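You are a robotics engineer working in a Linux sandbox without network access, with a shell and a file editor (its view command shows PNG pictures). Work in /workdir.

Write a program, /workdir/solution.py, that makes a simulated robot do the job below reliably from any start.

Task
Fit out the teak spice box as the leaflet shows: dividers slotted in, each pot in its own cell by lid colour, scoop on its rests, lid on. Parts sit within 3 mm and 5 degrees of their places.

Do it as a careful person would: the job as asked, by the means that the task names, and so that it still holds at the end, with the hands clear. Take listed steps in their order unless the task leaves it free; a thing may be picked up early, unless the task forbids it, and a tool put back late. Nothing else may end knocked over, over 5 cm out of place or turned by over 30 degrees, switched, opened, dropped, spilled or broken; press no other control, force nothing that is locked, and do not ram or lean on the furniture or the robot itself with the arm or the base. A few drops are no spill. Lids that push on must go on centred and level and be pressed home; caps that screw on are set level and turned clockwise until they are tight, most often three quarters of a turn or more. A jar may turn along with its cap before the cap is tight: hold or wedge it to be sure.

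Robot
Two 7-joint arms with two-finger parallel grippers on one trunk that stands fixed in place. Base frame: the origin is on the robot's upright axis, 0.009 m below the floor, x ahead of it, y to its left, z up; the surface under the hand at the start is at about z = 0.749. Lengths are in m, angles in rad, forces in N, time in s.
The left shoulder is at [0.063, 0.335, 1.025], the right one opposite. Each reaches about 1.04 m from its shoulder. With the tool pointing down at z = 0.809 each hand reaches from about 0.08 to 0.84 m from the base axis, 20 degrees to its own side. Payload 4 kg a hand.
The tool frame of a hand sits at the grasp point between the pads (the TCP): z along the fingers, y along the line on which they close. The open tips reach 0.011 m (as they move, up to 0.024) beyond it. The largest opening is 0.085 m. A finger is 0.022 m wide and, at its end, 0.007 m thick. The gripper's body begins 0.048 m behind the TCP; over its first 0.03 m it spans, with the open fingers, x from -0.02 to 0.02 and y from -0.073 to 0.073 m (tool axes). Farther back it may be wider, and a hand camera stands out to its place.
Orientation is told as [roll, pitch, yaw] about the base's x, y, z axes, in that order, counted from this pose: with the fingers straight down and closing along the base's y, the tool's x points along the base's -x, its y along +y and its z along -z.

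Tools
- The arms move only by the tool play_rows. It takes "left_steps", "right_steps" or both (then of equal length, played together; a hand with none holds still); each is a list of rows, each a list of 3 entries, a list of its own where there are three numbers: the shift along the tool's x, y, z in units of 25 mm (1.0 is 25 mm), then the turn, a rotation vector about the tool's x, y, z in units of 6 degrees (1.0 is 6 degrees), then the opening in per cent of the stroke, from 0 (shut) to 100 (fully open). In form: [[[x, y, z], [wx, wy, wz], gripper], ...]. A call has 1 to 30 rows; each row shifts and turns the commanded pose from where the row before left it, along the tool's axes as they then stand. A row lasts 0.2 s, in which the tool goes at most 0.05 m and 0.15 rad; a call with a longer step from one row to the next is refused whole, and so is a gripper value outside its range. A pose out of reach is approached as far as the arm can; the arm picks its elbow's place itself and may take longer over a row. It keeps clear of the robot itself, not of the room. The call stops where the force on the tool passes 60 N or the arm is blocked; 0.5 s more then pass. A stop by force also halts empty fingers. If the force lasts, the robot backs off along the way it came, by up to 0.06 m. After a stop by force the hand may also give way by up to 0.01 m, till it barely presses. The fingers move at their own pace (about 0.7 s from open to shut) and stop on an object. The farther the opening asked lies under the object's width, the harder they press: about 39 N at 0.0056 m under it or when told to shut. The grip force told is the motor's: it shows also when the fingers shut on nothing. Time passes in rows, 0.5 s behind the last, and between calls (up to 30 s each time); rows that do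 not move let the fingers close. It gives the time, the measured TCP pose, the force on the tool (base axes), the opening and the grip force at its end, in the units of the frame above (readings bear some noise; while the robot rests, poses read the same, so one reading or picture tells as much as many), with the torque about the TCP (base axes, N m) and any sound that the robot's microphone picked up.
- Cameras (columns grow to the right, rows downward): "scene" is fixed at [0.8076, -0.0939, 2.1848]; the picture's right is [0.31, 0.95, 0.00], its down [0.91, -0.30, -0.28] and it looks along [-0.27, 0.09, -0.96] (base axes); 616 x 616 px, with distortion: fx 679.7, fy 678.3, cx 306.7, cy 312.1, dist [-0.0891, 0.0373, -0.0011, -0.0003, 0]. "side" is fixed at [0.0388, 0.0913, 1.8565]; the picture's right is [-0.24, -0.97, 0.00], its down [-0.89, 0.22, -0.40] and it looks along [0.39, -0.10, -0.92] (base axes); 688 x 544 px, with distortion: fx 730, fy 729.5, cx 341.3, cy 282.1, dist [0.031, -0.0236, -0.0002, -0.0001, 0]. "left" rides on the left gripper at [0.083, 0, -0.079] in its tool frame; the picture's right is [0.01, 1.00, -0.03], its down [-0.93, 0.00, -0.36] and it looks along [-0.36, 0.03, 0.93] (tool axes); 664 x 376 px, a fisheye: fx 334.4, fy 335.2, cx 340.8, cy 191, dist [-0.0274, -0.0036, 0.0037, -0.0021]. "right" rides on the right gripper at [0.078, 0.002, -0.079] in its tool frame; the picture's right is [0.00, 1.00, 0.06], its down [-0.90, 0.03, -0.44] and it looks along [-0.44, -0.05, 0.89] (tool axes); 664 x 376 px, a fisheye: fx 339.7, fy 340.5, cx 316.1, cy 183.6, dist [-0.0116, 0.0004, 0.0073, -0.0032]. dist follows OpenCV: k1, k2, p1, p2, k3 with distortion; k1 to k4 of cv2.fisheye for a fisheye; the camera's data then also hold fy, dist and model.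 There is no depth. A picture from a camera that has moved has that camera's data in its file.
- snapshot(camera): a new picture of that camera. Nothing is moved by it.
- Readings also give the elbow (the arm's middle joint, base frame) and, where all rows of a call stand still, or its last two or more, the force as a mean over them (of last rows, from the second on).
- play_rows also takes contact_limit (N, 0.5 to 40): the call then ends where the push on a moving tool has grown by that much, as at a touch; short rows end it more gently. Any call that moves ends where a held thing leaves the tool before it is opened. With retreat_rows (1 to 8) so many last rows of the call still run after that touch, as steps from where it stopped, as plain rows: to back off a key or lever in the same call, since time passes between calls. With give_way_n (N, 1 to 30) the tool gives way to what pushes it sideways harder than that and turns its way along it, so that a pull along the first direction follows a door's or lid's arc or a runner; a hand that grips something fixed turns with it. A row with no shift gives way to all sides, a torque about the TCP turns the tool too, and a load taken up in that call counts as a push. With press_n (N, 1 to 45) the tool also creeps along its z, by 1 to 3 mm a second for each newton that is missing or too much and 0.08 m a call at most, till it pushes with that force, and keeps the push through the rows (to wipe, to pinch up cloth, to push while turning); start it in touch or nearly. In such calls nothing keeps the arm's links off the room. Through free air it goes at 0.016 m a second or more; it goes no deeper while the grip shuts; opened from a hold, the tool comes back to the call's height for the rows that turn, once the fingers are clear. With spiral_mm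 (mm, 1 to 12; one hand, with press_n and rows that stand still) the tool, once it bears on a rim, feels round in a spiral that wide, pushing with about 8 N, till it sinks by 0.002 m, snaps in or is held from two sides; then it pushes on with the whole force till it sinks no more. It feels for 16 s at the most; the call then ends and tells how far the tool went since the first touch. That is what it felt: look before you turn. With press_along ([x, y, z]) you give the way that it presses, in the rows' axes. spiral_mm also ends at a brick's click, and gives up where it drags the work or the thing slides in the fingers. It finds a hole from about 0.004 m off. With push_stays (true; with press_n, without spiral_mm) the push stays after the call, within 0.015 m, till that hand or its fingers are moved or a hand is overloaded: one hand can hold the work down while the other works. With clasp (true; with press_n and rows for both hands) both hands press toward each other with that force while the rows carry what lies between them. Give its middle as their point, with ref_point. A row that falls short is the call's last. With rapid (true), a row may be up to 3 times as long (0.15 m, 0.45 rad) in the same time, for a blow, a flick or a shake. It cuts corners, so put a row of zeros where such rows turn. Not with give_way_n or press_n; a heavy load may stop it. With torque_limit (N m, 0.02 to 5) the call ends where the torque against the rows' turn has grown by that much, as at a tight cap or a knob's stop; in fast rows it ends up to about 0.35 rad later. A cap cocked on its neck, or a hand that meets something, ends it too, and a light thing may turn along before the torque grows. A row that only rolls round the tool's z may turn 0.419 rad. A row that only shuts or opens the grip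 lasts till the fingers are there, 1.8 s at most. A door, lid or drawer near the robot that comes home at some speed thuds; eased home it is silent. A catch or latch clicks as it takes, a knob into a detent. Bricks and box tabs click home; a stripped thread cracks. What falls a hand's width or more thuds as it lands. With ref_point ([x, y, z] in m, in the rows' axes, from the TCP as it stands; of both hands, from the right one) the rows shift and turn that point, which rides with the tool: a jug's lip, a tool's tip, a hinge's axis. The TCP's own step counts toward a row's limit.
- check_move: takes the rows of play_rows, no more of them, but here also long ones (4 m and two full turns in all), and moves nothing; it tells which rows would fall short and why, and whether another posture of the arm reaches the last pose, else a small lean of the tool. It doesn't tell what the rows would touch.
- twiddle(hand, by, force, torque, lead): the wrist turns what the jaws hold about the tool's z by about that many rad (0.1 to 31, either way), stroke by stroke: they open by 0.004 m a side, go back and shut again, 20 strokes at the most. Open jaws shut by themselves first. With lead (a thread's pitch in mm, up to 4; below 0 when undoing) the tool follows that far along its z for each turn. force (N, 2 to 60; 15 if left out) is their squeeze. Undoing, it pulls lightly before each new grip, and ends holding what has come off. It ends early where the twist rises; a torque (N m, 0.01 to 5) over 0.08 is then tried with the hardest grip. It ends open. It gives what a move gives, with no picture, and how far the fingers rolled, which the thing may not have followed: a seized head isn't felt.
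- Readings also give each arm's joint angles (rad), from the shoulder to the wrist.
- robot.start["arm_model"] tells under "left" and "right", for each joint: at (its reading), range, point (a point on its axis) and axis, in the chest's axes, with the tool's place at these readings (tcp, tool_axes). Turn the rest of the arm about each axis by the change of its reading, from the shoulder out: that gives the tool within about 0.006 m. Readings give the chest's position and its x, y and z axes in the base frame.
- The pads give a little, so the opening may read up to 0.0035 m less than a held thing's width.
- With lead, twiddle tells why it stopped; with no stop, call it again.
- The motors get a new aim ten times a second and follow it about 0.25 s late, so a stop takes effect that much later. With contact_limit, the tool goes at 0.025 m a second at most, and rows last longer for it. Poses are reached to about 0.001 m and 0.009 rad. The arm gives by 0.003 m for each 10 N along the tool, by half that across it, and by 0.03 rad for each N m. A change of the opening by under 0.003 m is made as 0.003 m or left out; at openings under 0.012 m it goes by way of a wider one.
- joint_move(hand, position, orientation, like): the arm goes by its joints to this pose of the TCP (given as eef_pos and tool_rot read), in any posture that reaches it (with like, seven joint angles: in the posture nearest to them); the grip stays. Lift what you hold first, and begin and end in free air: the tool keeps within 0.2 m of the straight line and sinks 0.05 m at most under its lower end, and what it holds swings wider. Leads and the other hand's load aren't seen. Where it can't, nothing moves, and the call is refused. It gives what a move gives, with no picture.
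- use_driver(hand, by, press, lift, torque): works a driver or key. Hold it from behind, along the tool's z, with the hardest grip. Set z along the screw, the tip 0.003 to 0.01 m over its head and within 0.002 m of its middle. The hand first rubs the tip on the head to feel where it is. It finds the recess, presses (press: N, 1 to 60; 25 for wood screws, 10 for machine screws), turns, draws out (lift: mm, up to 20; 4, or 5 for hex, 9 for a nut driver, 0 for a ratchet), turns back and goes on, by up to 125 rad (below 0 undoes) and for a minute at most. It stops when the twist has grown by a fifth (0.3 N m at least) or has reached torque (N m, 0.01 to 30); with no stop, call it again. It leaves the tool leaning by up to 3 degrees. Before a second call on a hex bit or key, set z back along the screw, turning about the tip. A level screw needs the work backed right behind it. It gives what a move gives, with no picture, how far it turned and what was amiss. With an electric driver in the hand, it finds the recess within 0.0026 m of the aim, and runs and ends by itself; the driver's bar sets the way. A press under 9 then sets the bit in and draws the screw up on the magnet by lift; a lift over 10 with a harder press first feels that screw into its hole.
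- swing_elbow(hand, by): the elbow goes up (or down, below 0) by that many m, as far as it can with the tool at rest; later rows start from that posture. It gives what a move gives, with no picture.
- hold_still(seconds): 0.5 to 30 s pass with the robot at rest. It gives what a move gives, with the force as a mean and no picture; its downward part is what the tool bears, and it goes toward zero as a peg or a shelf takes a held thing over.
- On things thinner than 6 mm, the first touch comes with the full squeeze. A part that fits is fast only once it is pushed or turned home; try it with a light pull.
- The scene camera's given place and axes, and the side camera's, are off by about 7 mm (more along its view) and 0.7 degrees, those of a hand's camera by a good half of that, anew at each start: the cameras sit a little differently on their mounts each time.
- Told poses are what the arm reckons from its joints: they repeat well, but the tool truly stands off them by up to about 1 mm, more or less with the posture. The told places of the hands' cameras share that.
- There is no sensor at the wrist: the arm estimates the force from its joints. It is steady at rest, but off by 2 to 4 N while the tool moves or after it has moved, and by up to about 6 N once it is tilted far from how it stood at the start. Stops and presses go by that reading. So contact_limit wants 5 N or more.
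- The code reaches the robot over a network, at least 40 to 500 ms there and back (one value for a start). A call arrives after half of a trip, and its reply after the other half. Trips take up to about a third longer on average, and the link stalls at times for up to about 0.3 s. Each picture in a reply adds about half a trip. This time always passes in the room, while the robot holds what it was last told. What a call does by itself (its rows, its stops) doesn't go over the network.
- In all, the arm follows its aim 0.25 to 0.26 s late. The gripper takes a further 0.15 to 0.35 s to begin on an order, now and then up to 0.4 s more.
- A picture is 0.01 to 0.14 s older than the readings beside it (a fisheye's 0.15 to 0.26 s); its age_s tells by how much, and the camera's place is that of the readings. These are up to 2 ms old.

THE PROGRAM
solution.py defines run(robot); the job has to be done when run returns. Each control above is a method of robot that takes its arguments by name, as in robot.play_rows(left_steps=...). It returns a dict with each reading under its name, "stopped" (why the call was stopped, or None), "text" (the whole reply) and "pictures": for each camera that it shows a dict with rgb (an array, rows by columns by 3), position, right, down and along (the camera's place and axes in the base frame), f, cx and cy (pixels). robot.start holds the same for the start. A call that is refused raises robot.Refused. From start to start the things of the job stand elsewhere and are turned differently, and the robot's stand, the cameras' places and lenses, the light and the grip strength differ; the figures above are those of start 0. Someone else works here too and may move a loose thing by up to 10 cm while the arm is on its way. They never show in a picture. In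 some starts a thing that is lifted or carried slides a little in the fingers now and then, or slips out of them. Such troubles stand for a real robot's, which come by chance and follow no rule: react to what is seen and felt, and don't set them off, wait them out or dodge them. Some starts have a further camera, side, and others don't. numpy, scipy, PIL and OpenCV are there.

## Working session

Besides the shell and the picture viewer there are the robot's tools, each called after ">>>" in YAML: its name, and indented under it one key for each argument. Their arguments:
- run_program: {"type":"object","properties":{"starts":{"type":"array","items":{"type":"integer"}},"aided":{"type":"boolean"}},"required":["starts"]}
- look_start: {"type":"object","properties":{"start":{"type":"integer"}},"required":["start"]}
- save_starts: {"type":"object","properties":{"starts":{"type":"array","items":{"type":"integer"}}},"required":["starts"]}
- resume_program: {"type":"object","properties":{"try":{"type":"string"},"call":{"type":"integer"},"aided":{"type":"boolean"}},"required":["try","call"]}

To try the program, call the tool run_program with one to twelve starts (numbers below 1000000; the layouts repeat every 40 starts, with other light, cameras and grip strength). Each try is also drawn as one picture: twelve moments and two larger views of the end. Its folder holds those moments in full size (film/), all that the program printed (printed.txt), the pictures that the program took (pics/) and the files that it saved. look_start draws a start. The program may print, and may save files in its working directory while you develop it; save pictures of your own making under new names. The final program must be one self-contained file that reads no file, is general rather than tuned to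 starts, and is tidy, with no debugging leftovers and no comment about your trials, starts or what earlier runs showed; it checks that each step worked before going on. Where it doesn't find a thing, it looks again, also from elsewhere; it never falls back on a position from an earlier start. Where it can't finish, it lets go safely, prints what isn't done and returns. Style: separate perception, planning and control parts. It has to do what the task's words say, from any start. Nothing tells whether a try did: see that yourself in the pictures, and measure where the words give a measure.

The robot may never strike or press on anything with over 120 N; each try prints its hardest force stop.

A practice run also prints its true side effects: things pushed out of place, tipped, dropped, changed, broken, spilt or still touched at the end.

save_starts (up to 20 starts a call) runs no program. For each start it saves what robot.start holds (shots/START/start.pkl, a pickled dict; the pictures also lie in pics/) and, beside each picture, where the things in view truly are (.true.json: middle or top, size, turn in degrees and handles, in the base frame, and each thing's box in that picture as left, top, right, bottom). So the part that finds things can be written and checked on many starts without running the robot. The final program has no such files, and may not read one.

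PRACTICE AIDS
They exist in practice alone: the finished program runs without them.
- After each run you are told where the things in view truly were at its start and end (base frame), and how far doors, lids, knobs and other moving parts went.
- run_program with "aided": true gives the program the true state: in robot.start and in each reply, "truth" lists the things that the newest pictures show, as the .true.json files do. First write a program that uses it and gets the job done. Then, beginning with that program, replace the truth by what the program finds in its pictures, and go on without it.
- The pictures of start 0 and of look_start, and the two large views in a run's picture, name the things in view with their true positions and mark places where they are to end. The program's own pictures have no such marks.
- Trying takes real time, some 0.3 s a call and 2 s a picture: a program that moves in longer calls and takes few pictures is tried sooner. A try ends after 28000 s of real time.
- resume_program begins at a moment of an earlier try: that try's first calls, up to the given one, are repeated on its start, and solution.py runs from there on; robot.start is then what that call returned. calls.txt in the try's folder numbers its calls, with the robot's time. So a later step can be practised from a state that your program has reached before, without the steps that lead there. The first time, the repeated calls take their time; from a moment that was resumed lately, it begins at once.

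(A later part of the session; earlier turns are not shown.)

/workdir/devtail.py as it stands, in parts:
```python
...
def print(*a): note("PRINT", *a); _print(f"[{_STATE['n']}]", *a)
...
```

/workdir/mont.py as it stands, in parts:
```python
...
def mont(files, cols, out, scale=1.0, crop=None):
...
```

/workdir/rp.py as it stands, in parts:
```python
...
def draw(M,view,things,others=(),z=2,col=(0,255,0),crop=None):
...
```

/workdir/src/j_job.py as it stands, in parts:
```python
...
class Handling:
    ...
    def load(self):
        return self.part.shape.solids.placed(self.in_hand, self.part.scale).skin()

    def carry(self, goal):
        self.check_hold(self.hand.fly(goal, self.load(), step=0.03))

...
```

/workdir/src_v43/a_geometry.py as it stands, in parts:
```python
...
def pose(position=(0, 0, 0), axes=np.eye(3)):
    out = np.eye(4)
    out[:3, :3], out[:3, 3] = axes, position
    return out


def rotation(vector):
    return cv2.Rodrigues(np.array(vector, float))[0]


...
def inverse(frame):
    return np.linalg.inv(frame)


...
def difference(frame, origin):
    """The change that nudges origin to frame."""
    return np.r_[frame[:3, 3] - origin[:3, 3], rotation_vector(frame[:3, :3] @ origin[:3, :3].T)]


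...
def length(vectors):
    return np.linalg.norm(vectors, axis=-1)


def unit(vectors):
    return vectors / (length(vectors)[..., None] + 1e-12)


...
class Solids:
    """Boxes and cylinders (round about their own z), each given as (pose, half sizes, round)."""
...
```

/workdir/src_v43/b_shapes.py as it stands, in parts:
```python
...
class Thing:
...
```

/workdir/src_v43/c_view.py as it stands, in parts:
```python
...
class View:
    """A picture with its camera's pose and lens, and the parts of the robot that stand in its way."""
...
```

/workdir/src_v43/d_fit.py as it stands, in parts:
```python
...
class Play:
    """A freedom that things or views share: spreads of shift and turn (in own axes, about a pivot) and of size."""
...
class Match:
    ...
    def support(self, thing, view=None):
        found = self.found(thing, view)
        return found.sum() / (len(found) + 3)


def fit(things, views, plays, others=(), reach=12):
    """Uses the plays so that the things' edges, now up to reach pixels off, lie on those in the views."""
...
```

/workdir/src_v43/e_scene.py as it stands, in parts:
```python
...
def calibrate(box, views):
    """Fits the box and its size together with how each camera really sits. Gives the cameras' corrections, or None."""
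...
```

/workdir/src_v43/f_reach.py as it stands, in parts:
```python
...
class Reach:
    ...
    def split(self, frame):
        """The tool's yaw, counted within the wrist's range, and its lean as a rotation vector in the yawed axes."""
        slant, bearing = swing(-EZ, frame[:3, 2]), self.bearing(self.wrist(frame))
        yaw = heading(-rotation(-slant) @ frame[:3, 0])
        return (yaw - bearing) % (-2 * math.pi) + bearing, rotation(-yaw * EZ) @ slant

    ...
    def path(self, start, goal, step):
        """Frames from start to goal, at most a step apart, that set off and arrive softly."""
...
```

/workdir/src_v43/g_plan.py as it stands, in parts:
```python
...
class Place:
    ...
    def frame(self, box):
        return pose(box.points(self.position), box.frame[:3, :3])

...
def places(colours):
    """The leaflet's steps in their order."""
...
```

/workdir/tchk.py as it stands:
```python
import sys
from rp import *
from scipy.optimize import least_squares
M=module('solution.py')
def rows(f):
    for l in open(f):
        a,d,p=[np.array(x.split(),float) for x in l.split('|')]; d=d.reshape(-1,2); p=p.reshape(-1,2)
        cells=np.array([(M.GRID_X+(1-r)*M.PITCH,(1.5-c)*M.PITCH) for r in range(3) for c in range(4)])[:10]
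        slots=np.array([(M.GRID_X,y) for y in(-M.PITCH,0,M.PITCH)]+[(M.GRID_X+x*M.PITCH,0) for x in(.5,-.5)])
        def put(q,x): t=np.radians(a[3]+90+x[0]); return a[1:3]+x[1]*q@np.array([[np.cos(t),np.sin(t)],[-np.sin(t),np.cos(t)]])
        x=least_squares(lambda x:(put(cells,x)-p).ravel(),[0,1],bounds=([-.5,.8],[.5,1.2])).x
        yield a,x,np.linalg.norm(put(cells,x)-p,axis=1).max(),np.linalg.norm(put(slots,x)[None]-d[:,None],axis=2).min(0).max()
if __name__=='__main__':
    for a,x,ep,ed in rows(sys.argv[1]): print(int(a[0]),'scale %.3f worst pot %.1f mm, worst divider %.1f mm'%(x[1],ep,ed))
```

View /workdir/v/a.png

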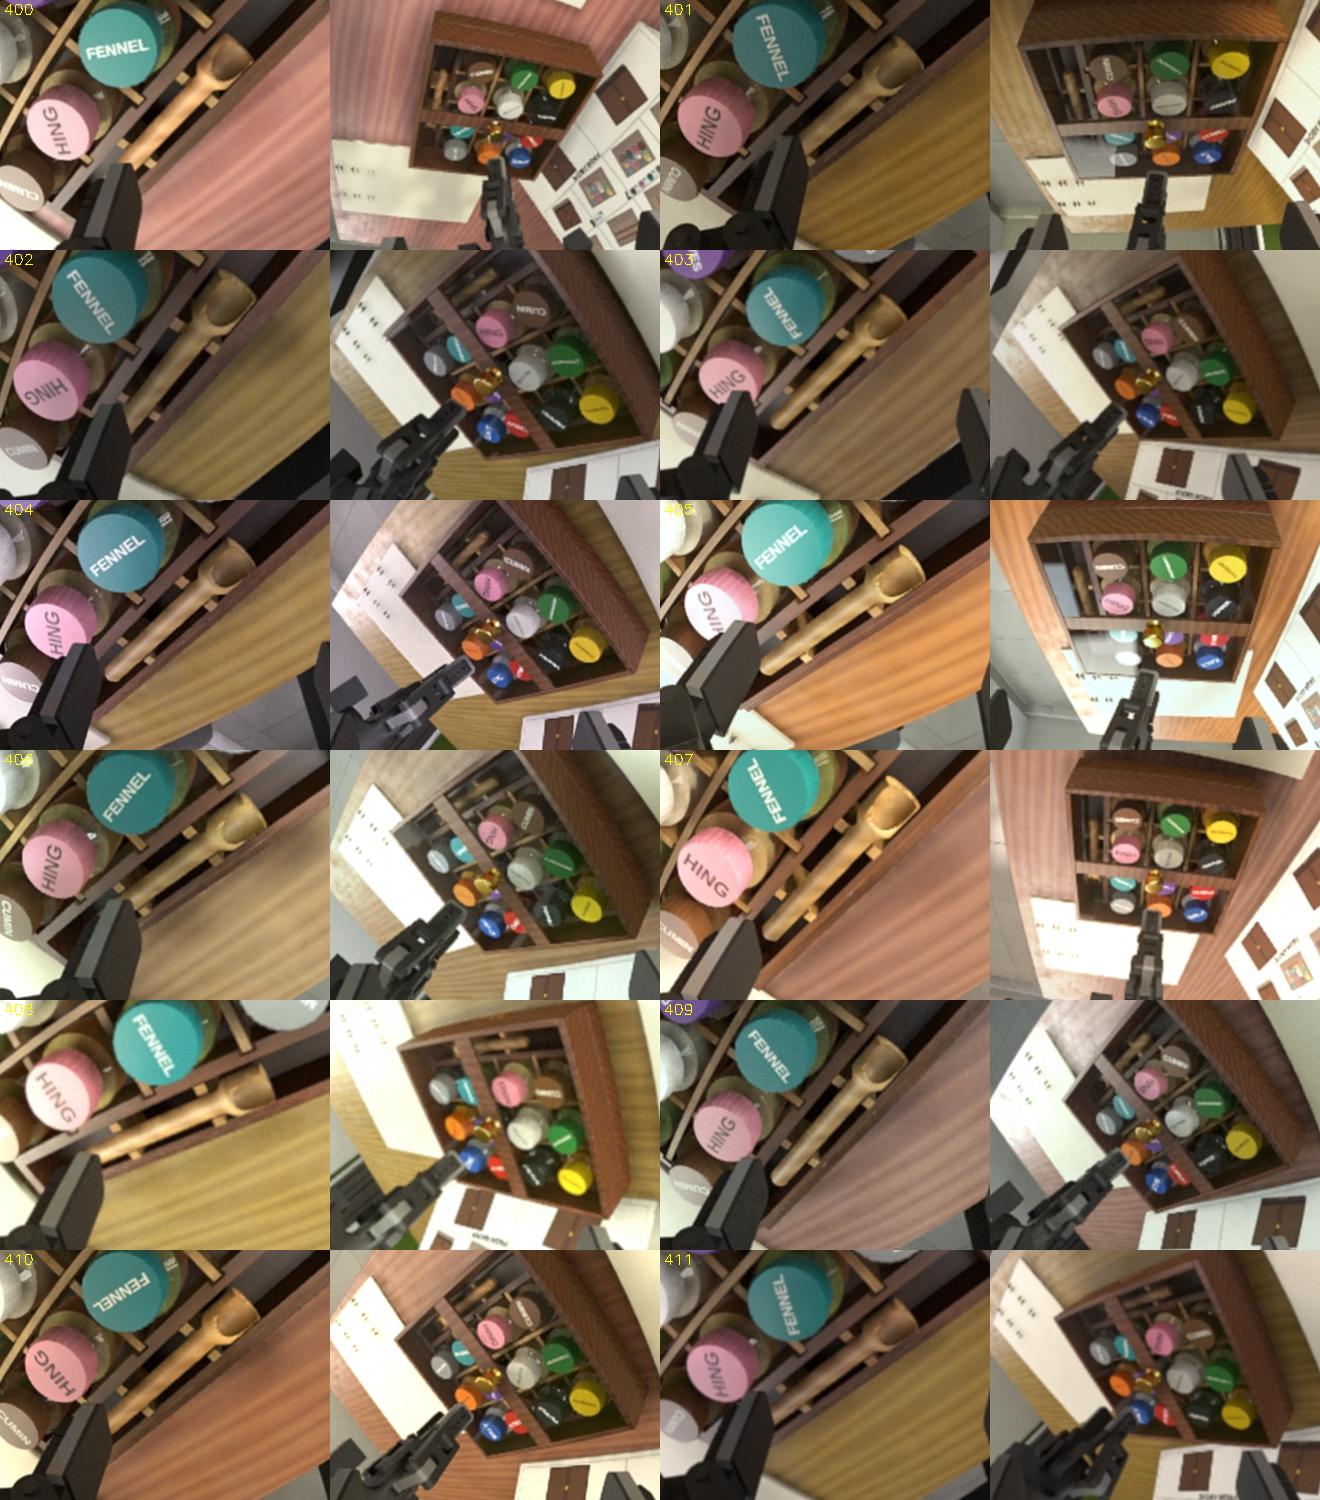

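```bash
cd /workdir && cat > lchk.py <<'E'
"""python lchk.py 045 400: the lid's pose against the true box, with cameras calibrated on the open box beforehand"""
import json
from tchk import *
from multiprocessing import Pool
R=sys.argv[1]
def one(row):
    a,x=row[:2]; s=int(a[0]); sc=x[1]
    fs=sorted(glob.glob(f'runs/{R}_start{s}/pics/*.png'),key=lambda f:int(os.path.basename(f).split('_')[0]))
    fs=[f for f in fs if f.endswith(('left.png','right.png'))]
    view=lambda f,c=None: M.View({**json.load(open(f[:-4]+'.json')),'rgb':cv2.imread(f)[...,::-1]},f.split('_')[-1][:-4],M.Solids(),c[f.split('_')[-1][:-4]] if c else M.pose())
    box=M.Thing(M.BOX,M.pose((a[1]/1e3,a[2]/1e3,a[4]/1e3-M.RIM*sc/2e3),M.rotation(np.radians(a[3]+90+x[0])*M.EZ)),sc)
    C=[v for v in map(view,fs[:18]) if M.unit(M.carry(M.inverse(v.frame),box.middle))[2]>0.95 and M.length(v.eye-box.middle)<0.5]
    corr=M.calibrate(box,C); sc=box.scale; V=[view(f,corr) for f in fs[-2:]]
    home=M.places(['x']*12)[-1].frame(box); lid=M.Thing(M.LID,home,sc)
    for r in (16,8): m=M.fit([lid],V,[M.Play([lid],3,2)],[box],r)
    e=np.round(M.difference(M.inverse(home)@lid.frame,M.pose())/np.r_[[1e-3]*3,[M.DEG]*3],1).tolist()
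    return f'{s} cal views {len(C)} box off truth {np.round(box.frame[:2,3]*1e3-a[1:3],1)} lid {e} {m.support(lid):.2f}',[draw(M,v,[M.Thing(M.LID,home,sc)],[box],2,crop=(700,620)) for v in V]
with Pool(4) as p: out=p.map(one,list(rows(f't{R}.txt')))
print('\n'.join(o[0] for o in out)); mont([i for o in out if o[0][:3] in sys.argv[2:] for i in o[1]],2,'v/a.png')
E
python lchk.py 045 400
```

```text
400 cal views 12 box off truth [-0.9 -0.1] lid [-0.2, -0.7, 0.1, -0.3, 0.1, 0.2] 0.65
401 cal views 12 box off truth [ 0.4 -0.1] lid [0.4, 0.5, 0.7, -0.2, 0.1, 0.2] 0.69
402 cal views 11 box off truth [-0.6 -0.8] lid [-0.2, -0.3, 1.3, 0.0, -0.1, 0.3] 0.59
403 cal views 11 box off truth [-0.8 -0.4] lid [-1.5, 0.6, 0.7, -0.1, -0.2, 0.2] 0.61
404 cal views 10 box off truth [-0.1  0. ] lid [-0.3, -0.1, 0.7, -0.3, 0.1, -0.1] 0.66
405 cal views 10 box off truth [ 0.3 -0.1] lid [0.3, -0.8, 0.5, -0.3, 0.1, -0.1] 0.72
406 cal views 11 box off truth [0.2 0.2] lid [0.6, -0.8, 0.5, -0.0, -0.0, -0.1] 0.69
407 cal views 12 box off truth [-0.7 -0.4] lid [-0.6, -0.8, 0.6, 0.1, 0.1, -0.1] 0.65
408 cal views 11 box off truth [-0.5  0.4] lid [-1.0, -0.3, 1.0, -0.0, -0.0, 0.1] 0.63
409 cal views 12 box off truth [-0.8 -0. ] lid [-0.3, -0.2, 0.9, 0.1, 0.2, 0.1] 0.58
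410 cal views 11 box off truth [-0.5  0.5] lid [-0.3, -0.2, 0.5, -0.1, -0.1, 0.0] 0.67
411 cal views 12 box off truth [-0.6  0.4] lid [-0.2, -0.8, 1.2, -0.0, 0.3, 0.1] 0.59
```

View /workdir/v/a.png

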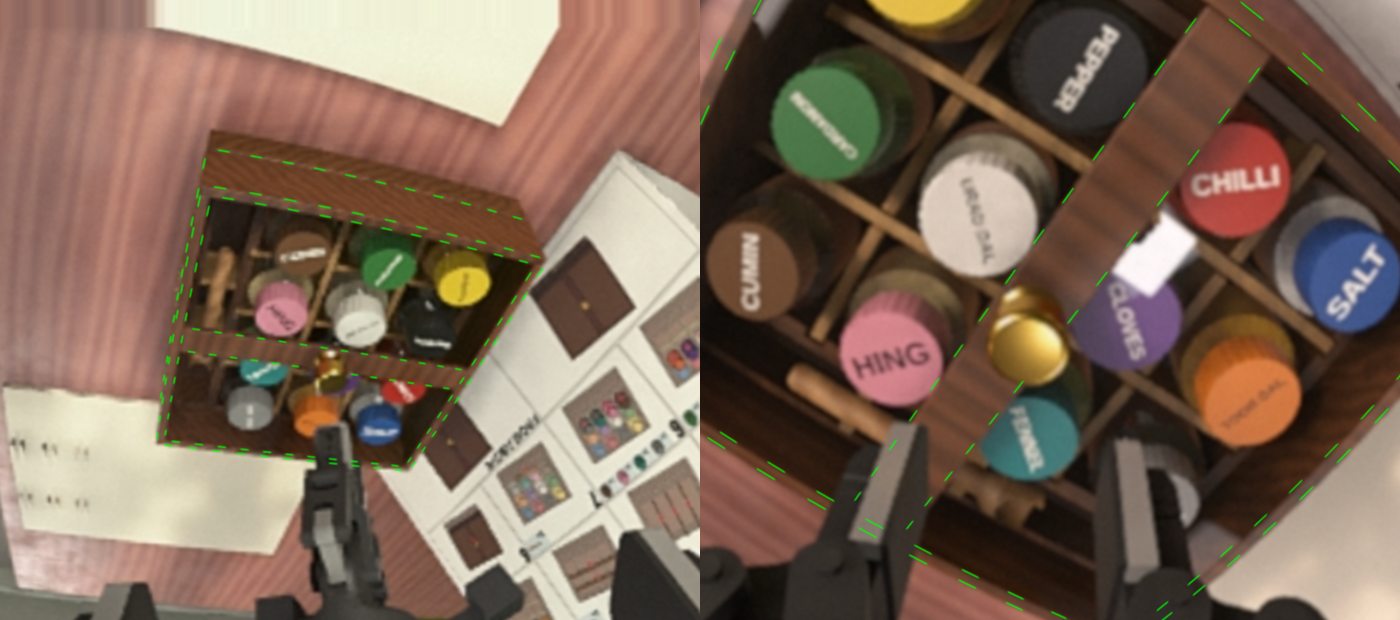

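>>> run_program:
  starts: [423,424,425,426,427,428,429,430,431,437,438,439]

```text
start 423: the program ran to its end; ended at 1740 s after 725 calls; force stops 0; side effects: none; picture: runs/046_start423/film.png
truly, at the start (base frame, m): teak spice box middle [0.585, -0.023, 0.769], turned -93.0 degrees; short divider middle [0.376, -0.343, 0.77], turned 85.0 degrees; short divider middle [0.409, -0.345, 0.77], turned 85.0 degrees; short divider middle [0.441, -0.348, 0.77], turned 85.0 degrees; long divider middle [0.4, 0.258, 0.77], turned 97.0 degrees; long divider middle [0.428, 0.247, 0.77], turned 93.0 degrees; turmeric pot middle [0.619, 0.236, 0.784], turned 179.0 degrees; pepper pot middle [0.606, 0.176, 0.784], turned 25.0 degrees; chilli pot middle [0.679, 0.254, 0.784], turned 18.0 degrees; salt pot middle [0.539, 0.238, 0.784], turned -2.0 degrees; cardamom pot middle [0.541, 0.179, 0.784], turned -72.0 degrees; urad dal pot middle [0.519, 0.3, 0.784], turned 13.0 degrees; cloves pot middle [0.674, 0.19, 0.784], turned -18.0 degrees; toor dal pot middle [0.673, 0.389, 0.784], turned -97.0 degrees; cumin pot middle [0.594, 0.304, 0.784], turned -55.0 degrees; hing pot middle [0.525, 0.376, 0.784], turned -150.0 degrees
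truly, at the end (base frame, m): teak spice box middle [0.585, -0.023, 0.769], turned -93.0 degrees; short divider middle [0.596, -0.077, 0.772], turned -3.0 degrees; short divider middle [0.599, -0.024, 0.772], turned -3.0 degrees; short divider middle [0.601, 0.03, 0.772], turned -3.0 degrees; long divider middle [0.625, -0.025, 0.772], turned 87.0 degrees; long divider middle [0.572, -0.022, 0.772], turned 87.0 degrees; turmeric pot middle [0.657, 0.054, 0.786], turned 161.0 degrees; pepper pot middle [0.656, 0.001, 0.786], turned 7.0 degrees; chilli pot middle [0.652, -0.054, 0.786], turned 0.0 degrees; salt pot middle [0.648, -0.107, 0.786], turned -20.0 degrees; cardamom pot middle [0.603, 0.057, 0.786], turned -90.0 degrees; urad dal pot middle [0.601, 0.003, 0.786], turned -5.0 degrees; cloves pot middle [0.598, -0.05, 0.786], turned -37.0 degrees; toor dal pot middle [0.595, -0.105, 0.786], turned -130.0 degrees; cumin pot middle [0.548, 0.06, 0.786], turned -71.0 degrees; hing pot middle [0.546, 0.005, 0.786], turned 178.0 degrees
the spice box is fitted out

start 424: the program ran to its end; ended at 1142 s after 506 calls; force stops 0; side effects: none; picture: runs/046_start424/film.png
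truly, at the start (base frame, m): teak spice box middle [0.641, 0.098, 0.753], turned -88.0 degrees; short divider middle [0.485, -0.247, 0.754], turned 92.0 degrees; short divider middle [0.513, -0.247, 0.754], turned 99.0 degrees; short divider middle [0.536, -0.245, 0.754], turned 99.0 degrees; long divider middle [0.419, 0.384, 0.754], turned 96.0 degrees; long divider middle [0.451, 0.399, 0.754], turned 96.0 degrees; turmeric pot middle [0.72, 0.3, 0.769], turned -89.0 degrees; pepper pot middle [0.634, 0.502, 0.769], turned 147.0 degrees; chilli pot middle [0.702, 0.404, 0.769], turned 80.0 degrees; salt pot middle [0.639, 0.361, 0.769], turned -68.0 degrees; cardamom pot middle [0.547, 0.375, 0.769], turned 43.0 degrees; urad dal pot middle [0.652, 0.296, 0.769], turned -22.0 degrees; cloves pot middle [0.544, 0.44, 0.769], turned -120.0 degrees; toor dal pot middle [0.573, 0.299, 0.769], turned -19.0 degrees; cumin pot middle [0.691, 0.523, 0.769], turned 63.0 degrees; hing pot middle [0.696, 0.465, 0.769], turned 129.0 degrees
truly, at the end (base frame, m): teak spice box middle [0.641, 0.098, 0.753], turned -88.0 degrees; short divider middle [0.658, 0.042, 0.756], turned 2.0 degrees; short divider middle [0.655, 0.098, 0.756], turned 2.0 degrees; short divider middle [0.653, 0.153, 0.756], turned 2.0 degrees; long divider middle [0.684, 0.099, 0.756], turned 92.0 degrees; long divider middle [0.628, 0.096, 0.756], turned 92.0 degrees; turmeric pot middle [0.708, 0.183, 0.771], turned -102.0 degrees; pepper pot middle [0.711, 0.128, 0.771], turned 134.0 degrees; chilli pot middle [0.713, 0.071, 0.771], turned 52.0 degrees; salt pot middle [0.715, 0.016, 0.771], turned -95.0 degrees; cardamom pot middle [0.653, 0.181, 0.771], turned 15.0 degrees; urad dal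 pot middle [0.655, 0.125, 0.771], turned -36.0 degrees; cloves pot middle [0.657, 0.07, 0.771], turned -179.0 degrees; toor dal pot middle [0.66, 0.013, 0.771], turned -32.0 degrees; cumin pot middle [0.597, 0.18, 0.771], turned 36.0 degrees; hing pot middle [0.599, 0.124, 0.771], turned 131.0 degrees
the spice box is fitted out

start 425: the program ran to its end; ended at 1234 s after 571 calls; force stops 0; side effects: none; picture: runs/046_start425/film.png
truly, at the start (base frame, m): teak spice box middle [0.697, 0.042, 0.76], turned -86.0 degrees; short divider middle [0.56, -0.33, 0.761], turned 99.0 degrees; short divider middle [0.597, -0.324, 0.761], turned 100.0 degrees; short divider middle [0.635, -0.318, 0.761], turned 100.0 degrees; long divider middle [0.475, 0.339, 0.761], turned -83.0 degrees; long divider middle [0.513, 0.344, 0.761], turned 97.0 degrees; turmeric pot middle [0.615, 0.491, 0.778], turned -104.0 degrees; pepper pot middle [0.715, 0.398, 0.778], turned -103.0 degrees; chilli pot middle [0.804, 0.249, 0.778], turned 161.0 degrees; salt pot middle [0.631, 0.391, 0.778], turned -94.0 degrees; cardamom pot middle [0.689, 0.485, 0.778], turned -92.0 degrees; urad dal pot middle [0.779, 0.489, 0.778], turned 139.0 degrees; cloves pot middle [0.705, 0.323, 0.778], turned -101.0 degrees; toor dal pot middle [0.784, 0.416, 0.778], turned 35.0 degrees; cumin pot middle [0.647, 0.261, 0.778], turned -24.0 degrees; hing pot middle [0.617, 0.324, 0.778], turned 177.0 degrees
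truly, at the end (base frame, m): teak spice box middle [0.697, 0.042, 0.76], turned -86.0 degrees; short divider middle [0.713, 0.043, 0.763], turned 4.0 degrees; short divider middle [0.718, -0.02, 0.763], turned 4.0 degrees; short divider middle [0.709, 0.105, 0.763], turned 4.0 degrees; long divider middle [0.745, 0.045, 0.763], turned 94.0 degrees; long divider middle [0.682, 0.04, 0.763], turned 94.0 degrees; turmeric pot middle [0.77, 0.141, 0.78], turned -146.0 degrees; pepper pot middle [0.773, 0.08, 0.78], turned -127.0 degrees; chilli pot middle [0.779, 0.017, 0.78], turned 149.0 degrees; salt pot middle [0.783, -0.046, 0.78], turned -121.0 degrees; cardamom pot middle [0.707, 0.135, 0.78], turned -118.0 degrees; urad dal pot middle [0.711, 0.075, 0.78], turned 114.0 degrees; cloves pot middle [0.716, 0.012, 0.78], turned -128.0 degrees; toor dal pot middle [0.72, -0.05, 0.78], turned 9.0 degrees; cumin pot middle [0.645, 0.133, 0.78], turned -71.0 degrees; hing pot middle [0.649, 0.07, 0.78], turned 166.0 degrees
brown pot: it is not between the fingers
brown pot: it is not between the fingers
the spice box is fitted out

start 426: the program ran to its end; ended at 1105 s after 529 calls; force stops 0; side effects: none; picture: runs/046_start426/film.png
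truly, at the start (base frame, m): teak spice box middle [0.718, -0.063, 0.755], turned -77.0 degrees; short divider middle [0.486, -0.367, 0.756], turned 85.0 degrees; short divider middle [0.508, -0.375, 0.756], turned 84.0 degrees; short divider middle [0.54, -0.378, 0.756], turned 84.0 degrees; long divider middle [0.543, 0.241, 0.756], turned 88.0 degrees; long divider middle [0.575, 0.24, 0.756], turned 88.0 degrees; turmeric pot middle [0.751, 0.331, 0.771], turned -16.0 degrees; pepper pot middle [0.681, 0.21, 0.771], turned -50.0 degrees; chilli pot middle [0.685, 0.269, 0.771], turned -55.0 degrees; salt pot middle [0.668, 0.142, 0.771], turned 26.0 degrees; cardamom pot middle [0.818, 0.198, 0.771], turned -173.0 degrees; urad dal pot middle [0.755, 0.142, 0.771], turned 81.0 degrees; cloves pot middle [0.679, 0.33, 0.771], turned -73.0 degrees; toor dal pot middle [0.826, 0.322, 0.771], turned 83.0 degrees; cumin pot middle [0.742, 0.261, 0.771], turned 140.0 degrees; hing pot middle [0.813, 0.14, 0.771], turned -144.0 degrees
truly, at the end (base frame, m): teak spice box middle [0.718, -0.063, 0.755], turned -77.0 degrees; short divider middle [0.732, -0.059, 0.758], turned 13.0 degrees; short divider middle [0.744, -0.112, 0.758], turned 13.0 degrees; short divider middle [0.719, -0.007, 0.758], turned 13.0 degrees; long divider middle [0.706, -0.066, 0.758], turned 103.0 degrees; long divider middle [0.758, -0.053, 0.758], turned -77.0 degrees; turmeric pot middle [0.766, 0.031, 0.772], turned -32.0 degrees; pepper pot middle [0.778, -0.021, 0.772], turned -67.0 degrees; chilli pot middle [0.79, -0.074, 0.772], turned -87.0 degrees; salt pot middle [0.803, -0.125, 0.772], turned 8.0 degrees; cardamom pot middle [0.713, 0.019, 0.772], turned -174.0 degrees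; urad dal pot middle [0.725, -0.033, 0.772], turned 79.0 degrees; cloves pot middle [0.738, -0.085, 0.772], turned -106.0 degrees; toor dal pot middle [0.75, -0.138, 0.772], turned 51.0 degrees; cumin pot middle [0.662, 0.007, 0.772], turned 124.0 degrees; hing pot middle [0.673, -0.046, 0.772], turned -159.0 degrees
the spice box is fitted out

start 427: the program ran to its end; ended at 1258 s after 563 calls; force stops 0; side effects: none; picture: runs/046_start427/film.png
truly, at the start (base frame, m): teak spice box middle [0.599, 0.01, 0.768], turned -91.0 degrees; short divider middle [0.444, -0.327, 0.769], turned 95.0 degrees; short divider middle [0.48, -0.323, 0.769], turned 95.0 degrees; short divider middle [0.51, -0.311, 0.769], turned 100.0 degrees; long divider middle [0.406, 0.336, 0.769], turned 95.0 degrees; long divider middle [0.43, 0.336, 0.769], turned 95.0 degrees; turmeric pot middle [0.713, 0.228, 0.785], turned 50.0 degrees; pepper pot middle [0.566, 0.22, 0.785], turned 103.0 degrees; chilli pot middle [0.7, 0.465, 0.785], turned -70.0 degrees; salt pot middle [0.679, 0.398, 0.785], turned 139.0 degrees; cardamom pot middle [0.536, 0.491, 0.785], turned -123.0 degrees; urad dal pot middle [0.551, 0.392, 0.785], turned -135.0 degrees; cloves pot middle [0.614, 0.458, 0.785], turned 179.0 degrees; toor dal pot middle [0.642, 0.31, 0.785], turned 91.0 degrees; cumin pot middle [0.631, 0.221, 0.785], turned -135.0 degrees; hing pot middle [0.558, 0.296, 0.785], turned -130.0 degrees
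truly, at the end (base frame, m): teak spice box middle [0.6, 0.01, 0.768], turned -91.0 degrees; short divider middle [0.615, -0.051, 0.771], turned 179.0 degrees; short divider middle [0.616, 0.01, 0.771], turned 179.0 degrees; short divider middle [0.617, 0.07, 0.771], turned -1.0 degrees; long divider middle [0.585, 0.01, 0.771], turned 89.0 degrees; long divider middle [0.646, 0.009, 0.771], turned 89.0 degrees; turmeric pot middle [0.679, 0.099, 0.787], turned 34.0 degrees; pepper pot middle [0.677, 0.039, 0.787], turned 88.0 degrees; chilli pot middle [0.677, -0.021, 0.787], turned -101.0 degrees; salt pot middle [0.675, -0.082, 0.787], turned 108.0 degrees; cardamom pot middle [0.617, 0.099, 0.787], turned -154.0 degrees; urad dal pot middle [0.616, 0.04, 0.787], turned -166.0 degrees; cloves pot middle [0.614, -0.021, 0.787], turned 151.0 degrees; toor dal pot middle [0.615, -0.081, 0.787], turned 76.0 degrees; cumin pot middle [0.556, 0.101, 0.787], turned -150.0 degrees; hing pot middle [0.556, 0.041, 0.787], turned -145.0 degrees
back long divider: it is not between the fingers
grey pot: it is not between the fingers
the spice box is fitted out

start 428: the program ran to its end; ended at 1088 s after 506 calls; force stops 0; side effects: none; picture: runs/046_start428/film.png
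truly, at the start (base frame, m): teak spice box middle [0.468, -0.036, 0.769], turned -96.0 degrees; short divider middle [0.244, -0.325, 0.77], turned 79.0 degrees; short divider middle [0.28, -0.332, 0.77], turned 79.0 degrees; short divider middle [0.302, -0.338, 0.77], turned 79.0 degrees; long divider middle [0.311, 0.293, 0.77], turned 87.0 degrees; long divider middle [0.363, 0.289, 0.77], turned 84.0 degrees; turmeric pot middle [0.457, 0.331, 0.787], turned -63.0 degrees; pepper pot middle [0.621, 0.168, 0.787], turned 41.0 degrees; chilli pot middle [0.476, 0.401, 0.787], turned 84.0 degrees; salt pot middle [0.617, 0.325, 0.787], turned -63.0 degrees; cardamom pot middle [0.624, 0.258, 0.787], turned -85.0 degrees; urad dal pot middle [0.554, 0.327, 0.787], turned -80.0 degrees; cloves pot middle [0.565, 0.398, 0.787], turned 144.0 degrees; toor dal pot middle [0.45, 0.264, 0.787], turned -66.0 degrees; cumin pot middle [0.476, 0.153, 0.787], turned -52.0 degrees; hing pot middle [0.627, 0.396, 0.787], turned 29.0 degrees
truly, at the end (base frame, m): teak spice box middle [0.468, -0.036, 0.769], turned -96.0 degrees; short divider middle [0.477, -0.098, 0.772], turned -6.0 degrees; short divider middle [0.49, 0.022, 0.772], turned -6.0 degrees; short divider middle [0.484, -0.038, 0.772], turned -6.0 degrees; long divider middle [0.453, -0.034, 0.772], turned 84.0 degrees; long divider middle [0.513, -0.042, 0.772], turned 84.0 degrees; turmeric pot middle [0.553, 0.046, 0.789], turned -85.0 degrees; pepper pot middle [0.547, -0.015, 0.789], turned 19.0 degrees; chilli pot middle [0.54, -0.074, 0.789], turned 47.0 degrees; salt pot middle [0.534, -0.135, 0.789], turned -99.0 degrees; cardamom pot middle [0.494, 0.053, 0.789], turned -107.0 degrees; urad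 dal pot middle [0.487, -0.008, 0.789], turned -101.0 degrees; cloves pot middle [0.479, -0.068, 0.789], turned 107.0 degrees; toor dal pot middle [0.473, -0.127, 0.789], turned -103.0 degrees; cumin pot middle [0.433, 0.059, 0.789], turned -58.0 degrees; hing pot middle [0.428, -0.001, 0.789], turned -8.0 degrees
the spice box is fitted out

start 429: the program ran to its end; ended at 1433 s after 650 calls; force stops 0; side effects: none; picture: runs/046_start429/film.png
truly, at the start (base frame, m): teak spice box middle [0.717, -0.034, 0.752], turned -82.0 degrees; short divider middle [0.466, -0.342, 0.753], turned 91.0 degrees; short divider middle [0.494, -0.343, 0.753], turned 86.0 degrees; short divider middle [0.532, -0.34, 0.753], turned 91.0 degrees; long divider middle [0.511, 0.296, 0.753], turned 84.0 degrees; long divider middle [0.539, 0.304, 0.753], turned -92.0 degrees; turmeric pot middle [0.708, 0.18, 0.767], turned 132.0 degrees; pepper pot middle [0.794, 0.401, 0.767], turned 25.0 degrees; chilli pot middle [0.639, 0.35, 0.767], turned -120.0 degrees; salt pot middle [0.634, 0.408, 0.767], turned -157.0 degrees; cardamom pot middle [0.784, 0.189, 0.767], turned 91.0 degrees; urad dal pot middle [0.643, 0.284, 0.767], turned 20.0 degrees; cloves pot middle [0.702, 0.397, 0.767], turned 157.0 degrees; toor dal pot middle [0.637, 0.217, 0.767], turned -81.0 degrees; cumin pot middle [0.724, 0.335, 0.767], turned -66.0 degrees; hing pot middle [0.781, 0.349, 0.767], turned 16.0 degrees
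truly, at the end (base frame, m): teak spice box middle [0.717, -0.034, 0.752], turned -82.0 degrees; short divider middle [0.731, -0.032, 0.755], turned 8.0 degrees; short divider middle [0.739, -0.086, 0.755], turned 8.0 degrees; short divider middle [0.723, 0.023, 0.755], turned 8.0 degrees; long divider middle [0.758, -0.027, 0.755], turned -82.0 degrees; long divider middle [0.704, -0.036, 0.755], turned 98.0 degrees; turmeric pot middle [0.775, 0.057, 0.769], turned 125.0 degrees; pepper pot middle [0.781, 0.004, 0.769], turned -29.0 degrees; chilli pot middle [0.789, -0.051, 0.769], turned -144.0 degrees; salt pot middle [0.797, -0.106, 0.769], turned 121.0 degrees; cardamom pot middle [0.719, 0.05, 0.769], turned 84.0 degrees; urad dal pot middle [0.727, -0.005, 0.769], turned 12.0 degrees; cloves pot middle [0.734, -0.058, 0.769], turned 120.0 degrees; toor dal pot middle [0.743, -0.114, 0.769], turned -102.0 degrees; cumin pot middle [0.666, 0.041, 0.769], turned -88.0 degrees; hing pot middle [0.673, -0.014, 0.769], turned -21.0 degrees
teal pot: it is not between the fingers
the spice box is fitted out

start 430: the program ran to its end; ended at 1351 s after 568 calls; force stops 0; side effects: none; picture: runs/046_start430/film.png
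truly, at the start (base frame, m): teak spice box middle [0.512, 0.037, 0.764], turned -88.0 degrees; short divider middle [0.34, -0.313, 0.765], turned 98.0 degrees; short divider middle [0.374, -0.308, 0.765], turned 98.0 degrees; short divider middle [0.408, -0.303, 0.765], turned 98.0 degrees; long divider middle [0.291, 0.319, 0.765], turned 93.0 degrees; long divider middle [0.311, 0.322, 0.765], turned 94.0 degrees; turmeric pot middle [0.565, 0.321, 0.78], turned -22.0 degrees; pepper pot middle [0.551, 0.445, 0.78], turned -9.0 degrees; chilli pot middle [0.495, 0.373, 0.78], turned -93.0 degrees; salt pot middle [0.4, 0.437, 0.78], turned 67.0 degrees; cardamom pot middle [0.426, 0.282, 0.78], turned 40.0 degrees; urad dal pot middle [0.498, 0.491, 0.777], turned -75.0 degrees; cloves pot middle [0.523, 0.227, 0.78], turned -161.0 degrees; toor dal pot middle [0.419, 0.364, 0.78], turned 84.0 degrees; cumin pot middle [0.57, 0.384, 0.78], turned 76.0 degrees; hing pot middle [0.501, 0.29, 0.78], turned 141.0 degrees
truly, at the end (base frame, m): teak spice box middle [0.512, 0.037, 0.764], turned -88.0 degrees; short divider middle [0.527, 0.038, 0.767], turned -178.0 degrees; short divider middle [0.529, -0.019, 0.767], turned -178.0 degrees; short divider middle [0.525, 0.094, 0.767], turned -178.0 degrees; long divider middle [0.499, 0.037, 0.767], turned 92.0 degrees; long divider middle [0.555, 0.039, 0.767], turned 92.0 degrees; turmeric pot middle [0.58, 0.125, 0.782], turned -37.0 degrees; pepper pot middle [0.583, 0.067, 0.782], turned -37.0 degrees; chilli pot middle [0.585, 0.01, 0.782], turned -121.0 degrees; salt pot middle [0.587, -0.044, 0.782], turned -80.0 degrees; cardamom pot middle [0.524, 0.122, 0.782], turned 28.0 degrees; urad dal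 pot middle [0.526, 0.065, 0.782], turned -118.0 degrees; cloves pot middle [0.527, 0.009, 0.782], turned -173.0 degrees; toor dal pot middle [0.531, -0.048, 0.782], turned 56.0 degrees; cumin pot middle [0.466, 0.12, 0.782], turned 49.0 degrees; hing pot middle [0.47, 0.063, 0.782], turned 128.0 degrees
blue pot: it is not between the fingers
the spice box is fitted out

start 431: the program ran to its end; ended at 1056 s after 504 calls; force stops 0; side effects: none; picture: runs/046_start431/film.png
truly, at the start (base frame, m): teak spice box middle [0.576, 0.01, 0.75], turned -93.0 degrees; short divider middle [0.427, -0.361, 0.751], turned 98.0 degrees; short divider middle [0.447, -0.357, 0.751], turned 99.0 degrees; short divider middle [0.48, -0.352, 0.751], turned 99.0 degrees; long divider middle [0.35, 0.319, 0.751], turned 93.0 degrees; long divider middle [0.382, 0.32, 0.751], turned 93.0 degrees; turmeric pot middle [0.474, 0.217, 0.766], turned 63.0 degrees; pepper pot middle [0.644, 0.226, 0.766], turned -171.0 degrees; chilli pot middle [0.559, 0.295, 0.766], turned -111.0 degrees; salt pot middle [0.626, 0.37, 0.766], turned 160.0 degrees; cardamom pot middle [0.553, 0.233, 0.766], turned 65.0 degrees; urad dal pot middle [0.473, 0.285, 0.766], turned 179.0 degrees; cloves pot middle [0.561, 0.438, 0.766], turned -36.0 degrees; toor dal pot middle [0.545, 0.355, 0.766], turned 95.0 degrees; cumin pot middle [0.487, 0.373, 0.766], turned -33.0 degrees; hing pot middle [0.62, 0.429, 0.766], turned 19.0 degrees
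truly, at the end (base frame, m): teak spice box middle [0.576, 0.01, 0.75], turned -93.0 degrees; short divider middle [0.587, -0.045, 0.753], turned 177.0 degrees; short divider middle [0.59, 0.009, 0.753], turned 177.0 degrees; short divider middle [0.593, 0.063, 0.753], turned 177.0 degrees; long divider middle [0.563, 0.01, 0.753], turned 87.0 degrees; long divider middle [0.618, 0.008, 0.753], turned 87.0 degrees; turmeric pot middle [0.648, 0.087, 0.767], turned 46.0 degrees; pepper pot middle [0.645, 0.034, 0.767], turned 173.0 degrees; chilli pot middle [0.643, -0.021, 0.767], turned -129.0 degrees; salt pot middle [0.641, -0.075, 0.767], turned 157.0 degrees; cardamom pot middle [0.595, 0.09, 0.767], turned 47.0 degrees; urad dal pot middle [0.592, 0.036, 0.767], turned 160.0 degrees; cloves pot middle [0.589, -0.018, 0.767], turned -66.0 degrees; toor dal pot middle [0.587, -0.072, 0.767], turned 77.0 degrees; cumin pot middle [0.54, 0.092, 0.767], turned -66.0 degrees; hing pot middle [0.538, 0.039, 0.767], turned -14.0 degrees
the spice box is fitted out

start 437: the program ran to its end; ended at 1277 s after 570 calls; force stops 0; side effects: none; picture: runs/046_start437/film.png
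truly, at the start (base frame, m): teak spice box middle [0.464, 0.02, 0.757], turned -93.0 degrees; short divider middle [0.263, -0.293, 0.758], turned 88.0 degrees; short divider middle [0.301, -0.294, 0.758], turned 88.0 degrees; short divider middle [0.331, -0.305, 0.758], turned 83.0 degrees; long divider middle [0.28, 0.335, 0.758], turned -93.0 degrees; long divider middle [0.317, 0.333, 0.758], turned 87.0 degrees; turmeric pot middle [0.428, 0.363, 0.775], turned -2.0 degrees; pepper pot middle [0.519, 0.38, 0.775], turned -125.0 degrees; chilli pot middle [0.611, 0.363, 0.775], turned 36.0 degrees; salt pot middle [0.449, 0.29, 0.775], turned -117.0 degrees; cardamom pot middle [0.516, 0.272, 0.775], turned -117.0 degrees; urad dal pot middle [0.426, 0.213, 0.775], turned 112.0 degrees; cloves pot middle [0.596, 0.211, 0.775], turned 115.0 degrees; toor dal pot middle [0.609, 0.427, 0.775], turned 82.0 degrees; cumin pot middle [0.423, 0.43, 0.775], turned 1.0 degrees; hing pot middle [0.514, 0.185, 0.775], turned 110.0 degrees
truly, at the end (base frame, m): teak spice box middle [0.464, 0.02, 0.757], turned -93.0 degrees; short divider middle [0.483, 0.082, 0.76], turned 177.0 degrees; short divider middle [0.48, 0.019, 0.76], turned -3.0 degrees; short divider middle [0.477, -0.043, 0.76], turned -3.0 degrees; long divider middle [0.45, 0.021, 0.76], turned -93.0 degrees; long divider middle [0.511, 0.018, 0.76], turned 87.0 degrees; turmeric pot middle [0.547, 0.11, 0.777], turned 38.0 degrees; pepper pot middle [0.545, 0.046, 0.777], turned -158.0 degrees; chilli pot middle [0.541, -0.015, 0.777], turned 33.0 degrees; salt pot middle [0.538, -0.078, 0.777], turned -150.0 degrees; cardamom pot middle [0.485, 0.112, 0.777], turned -134.0 degrees; urad dal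 pot middle [0.482, 0.05, 0.777], turned 94.0 degrees; cloves pot middle [0.479, -0.012, 0.777], turned 97.0 degrees; toor dal pot middle [0.476, -0.074, 0.777], turned 32.0 degrees; cumin pot middle [0.422, 0.117, 0.777], turned -32.0 degrees; hing pot middle [0.42, 0.053, 0.777], turned 92.0 degrees
yellow pot: the fingers met something on their way down
orange pot: it is not between the fingers
the spice box is fitted out

start 438: the program ran to its end; ended at 1390 s after 520 calls; force stops 0; side effects: none; picture: runs/046_start438/film.png
truly, at the start (base frame, m): teak spice box middle [0.53, -0.001, 0.755], turned -76.0 degrees; short divider middle [0.361, -0.348, 0.756], turned 95.0 degrees; short divider middle [0.395, -0.353, 0.756], turned 95.0 degrees; short divider middle [0.428, -0.342, 0.756], turned 95.0 degrees; long divider middle [0.309, 0.229, 0.756], turned 114.0 degrees; long divider middle [0.339, 0.243, 0.756], turned 114.0 degrees; turmeric pot middle [0.483, 0.196, 0.77], turned -22.0 degrees; pepper pot middle [0.624, 0.243, 0.77], turned -81.0 degrees; chilli pot middle [0.589, 0.323, 0.77], turned 130.0 degrees; salt pot middle [0.505, 0.278, 0.77], turned -148.0 degrees; cardamom pot middle [0.465, 0.426, 0.77], turned -128.0 degrees; urad dal pot middle [0.536, 0.435, 0.77], turned 19.0 degrees; cloves pot middle [0.471, 0.352, 0.77], turned 26.0 degrees; toor dal pot middle [0.404, 0.315, 0.77], turned -61.0 degrees; cumin pot middle [0.543, 0.37, 0.77], turned 115.0 degrees; hing pot middle [0.563, 0.213, 0.77], turned 45.0 degrees
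truly, at the end (base frame, m): teak spice box middle [0.53, -0.001, 0.755], turned -76.0 degrees; short divider middle [0.544, 0.003, 0.757], turned -166.0 degrees; short divider middle [0.557, -0.051, 0.757], turned -166.0 degrees; short divider middle [0.53, 0.057, 0.757], turned -166.0 degrees; long divider middle [0.517, -0.004, 0.757], turned 104.0 degrees; long divider middle [0.571, 0.01, 0.757], turned 104.0 degrees; turmeric pot middle [0.577, 0.097, 0.772], turned -38.0 degrees; pepper pot middle [0.59, 0.042, 0.772], turned -96.0 degrees; chilli pot middle [0.605, -0.011, 0.772], turned 114.0 degrees; salt pot middle [0.62, -0.065, 0.772], turned -163.0 degrees; cardamom pot middle [0.524, 0.083, 0.772], turned -157.0 degrees; urad dal pot middle [0.537, 0.03, 0.772], turned -12.0 degrees; cloves pot middle [0.551, -0.024, 0.772], turned -6.0 degrees; toor dal pot middle [0.564, -0.079, 0.772], turned -92.0 degrees; cumin pot middle [0.47, 0.07, 0.772], turned 85.0 degrees; hing pot middle [0.483, 0.015, 0.772], turned 29.0 degrees
the spice box is fitted out

start 439: the program ran to its end; ended at 1237 s after 507 calls; force stops 0; side effects: none; picture: runs/046_start439/film.png
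truly, at the start (base frame, m): teak spice box middle [0.582, -0.12, 0.767], turned -93.0 degrees; short divider middle [0.329, -0.427, 0.768], turned 87.0 degrees; short divider middle [0.366, -0.429, 0.768], turned -81.0 degrees; short divider middle [0.403, -0.431, 0.768], turned 87.0 degrees; long divider middle [0.406, 0.235, 0.768], turned 88.0 degrees; long divider middle [0.437, 0.22, 0.768], turned 85.0 degrees; turmeric pot middle [0.542, 0.171, 0.785], turned -90.0 degrees; pepper pot middle [0.626, 0.175, 0.785], turned 70.0 degrees; chilli pot middle [0.607, 0.08, 0.785], turned -44.0 degrees; salt pot middle [0.553, 0.241, 0.785], turned -34.0 degrees; cardamom pot middle [0.725, 0.323, 0.785], turned -138.0 degrees; urad dal pot middle [0.717, 0.16, 0.785], turned 137.0 degrees; cloves pot middle [0.646, 0.334, 0.785], turned -119.0 degrees; toor dal pot middle [0.692, 0.063, 0.785], turned 148.0 degrees; cumin pot middle [0.646, 0.25, 0.785], turned -42.0 degrees; hing pot middle [0.546, 0.105, 0.785], turned 15.0 degrees
truly, at the end (base frame, m): teak spice box middle [0.582, -0.12, 0.767], turned -93.0 degrees; short divider middle [0.597, -0.121, 0.77], turned 177.0 degrees; short divider middle [0.594, -0.182, 0.77], turned -3.0 degrees; short divider middle [0.602, -0.06, 0.77], turned 176.0 degrees; long divider middle [0.567, -0.12, 0.77], turned 87.0 degrees; long divider middle [0.628, -0.123, 0.77], turned 86.0 degrees; turmeric pot middle [0.665, -0.034, 0.787], turned -108.0 degrees; pepper pot middle [0.66, -0.094, 0.787], turned 51.0 degrees; chilli pot middle [0.657, -0.154, 0.787], turned -47.0 degrees; salt pot middle [0.652, -0.218, 0.787], turned -68.0 degrees; cardamom pot middle [0.603, -0.03, 0.787], turned -156.0 degrees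; urad dal pot middle [0.6, -0.091, 0.787], turned 119.0 degrees; cloves pot middle [0.596, -0.151, 0.787], turned -152.0 degrees; toor dal pot middle [0.592, -0.213, 0.787], turned 130.0 degrees; cumin pot middle [0.542, -0.026, 0.787], turned -61.0 degrees; hing pot middle [0.539, -0.088, 0.787], turned -3.0 degrees
the spice box is fitted out
```

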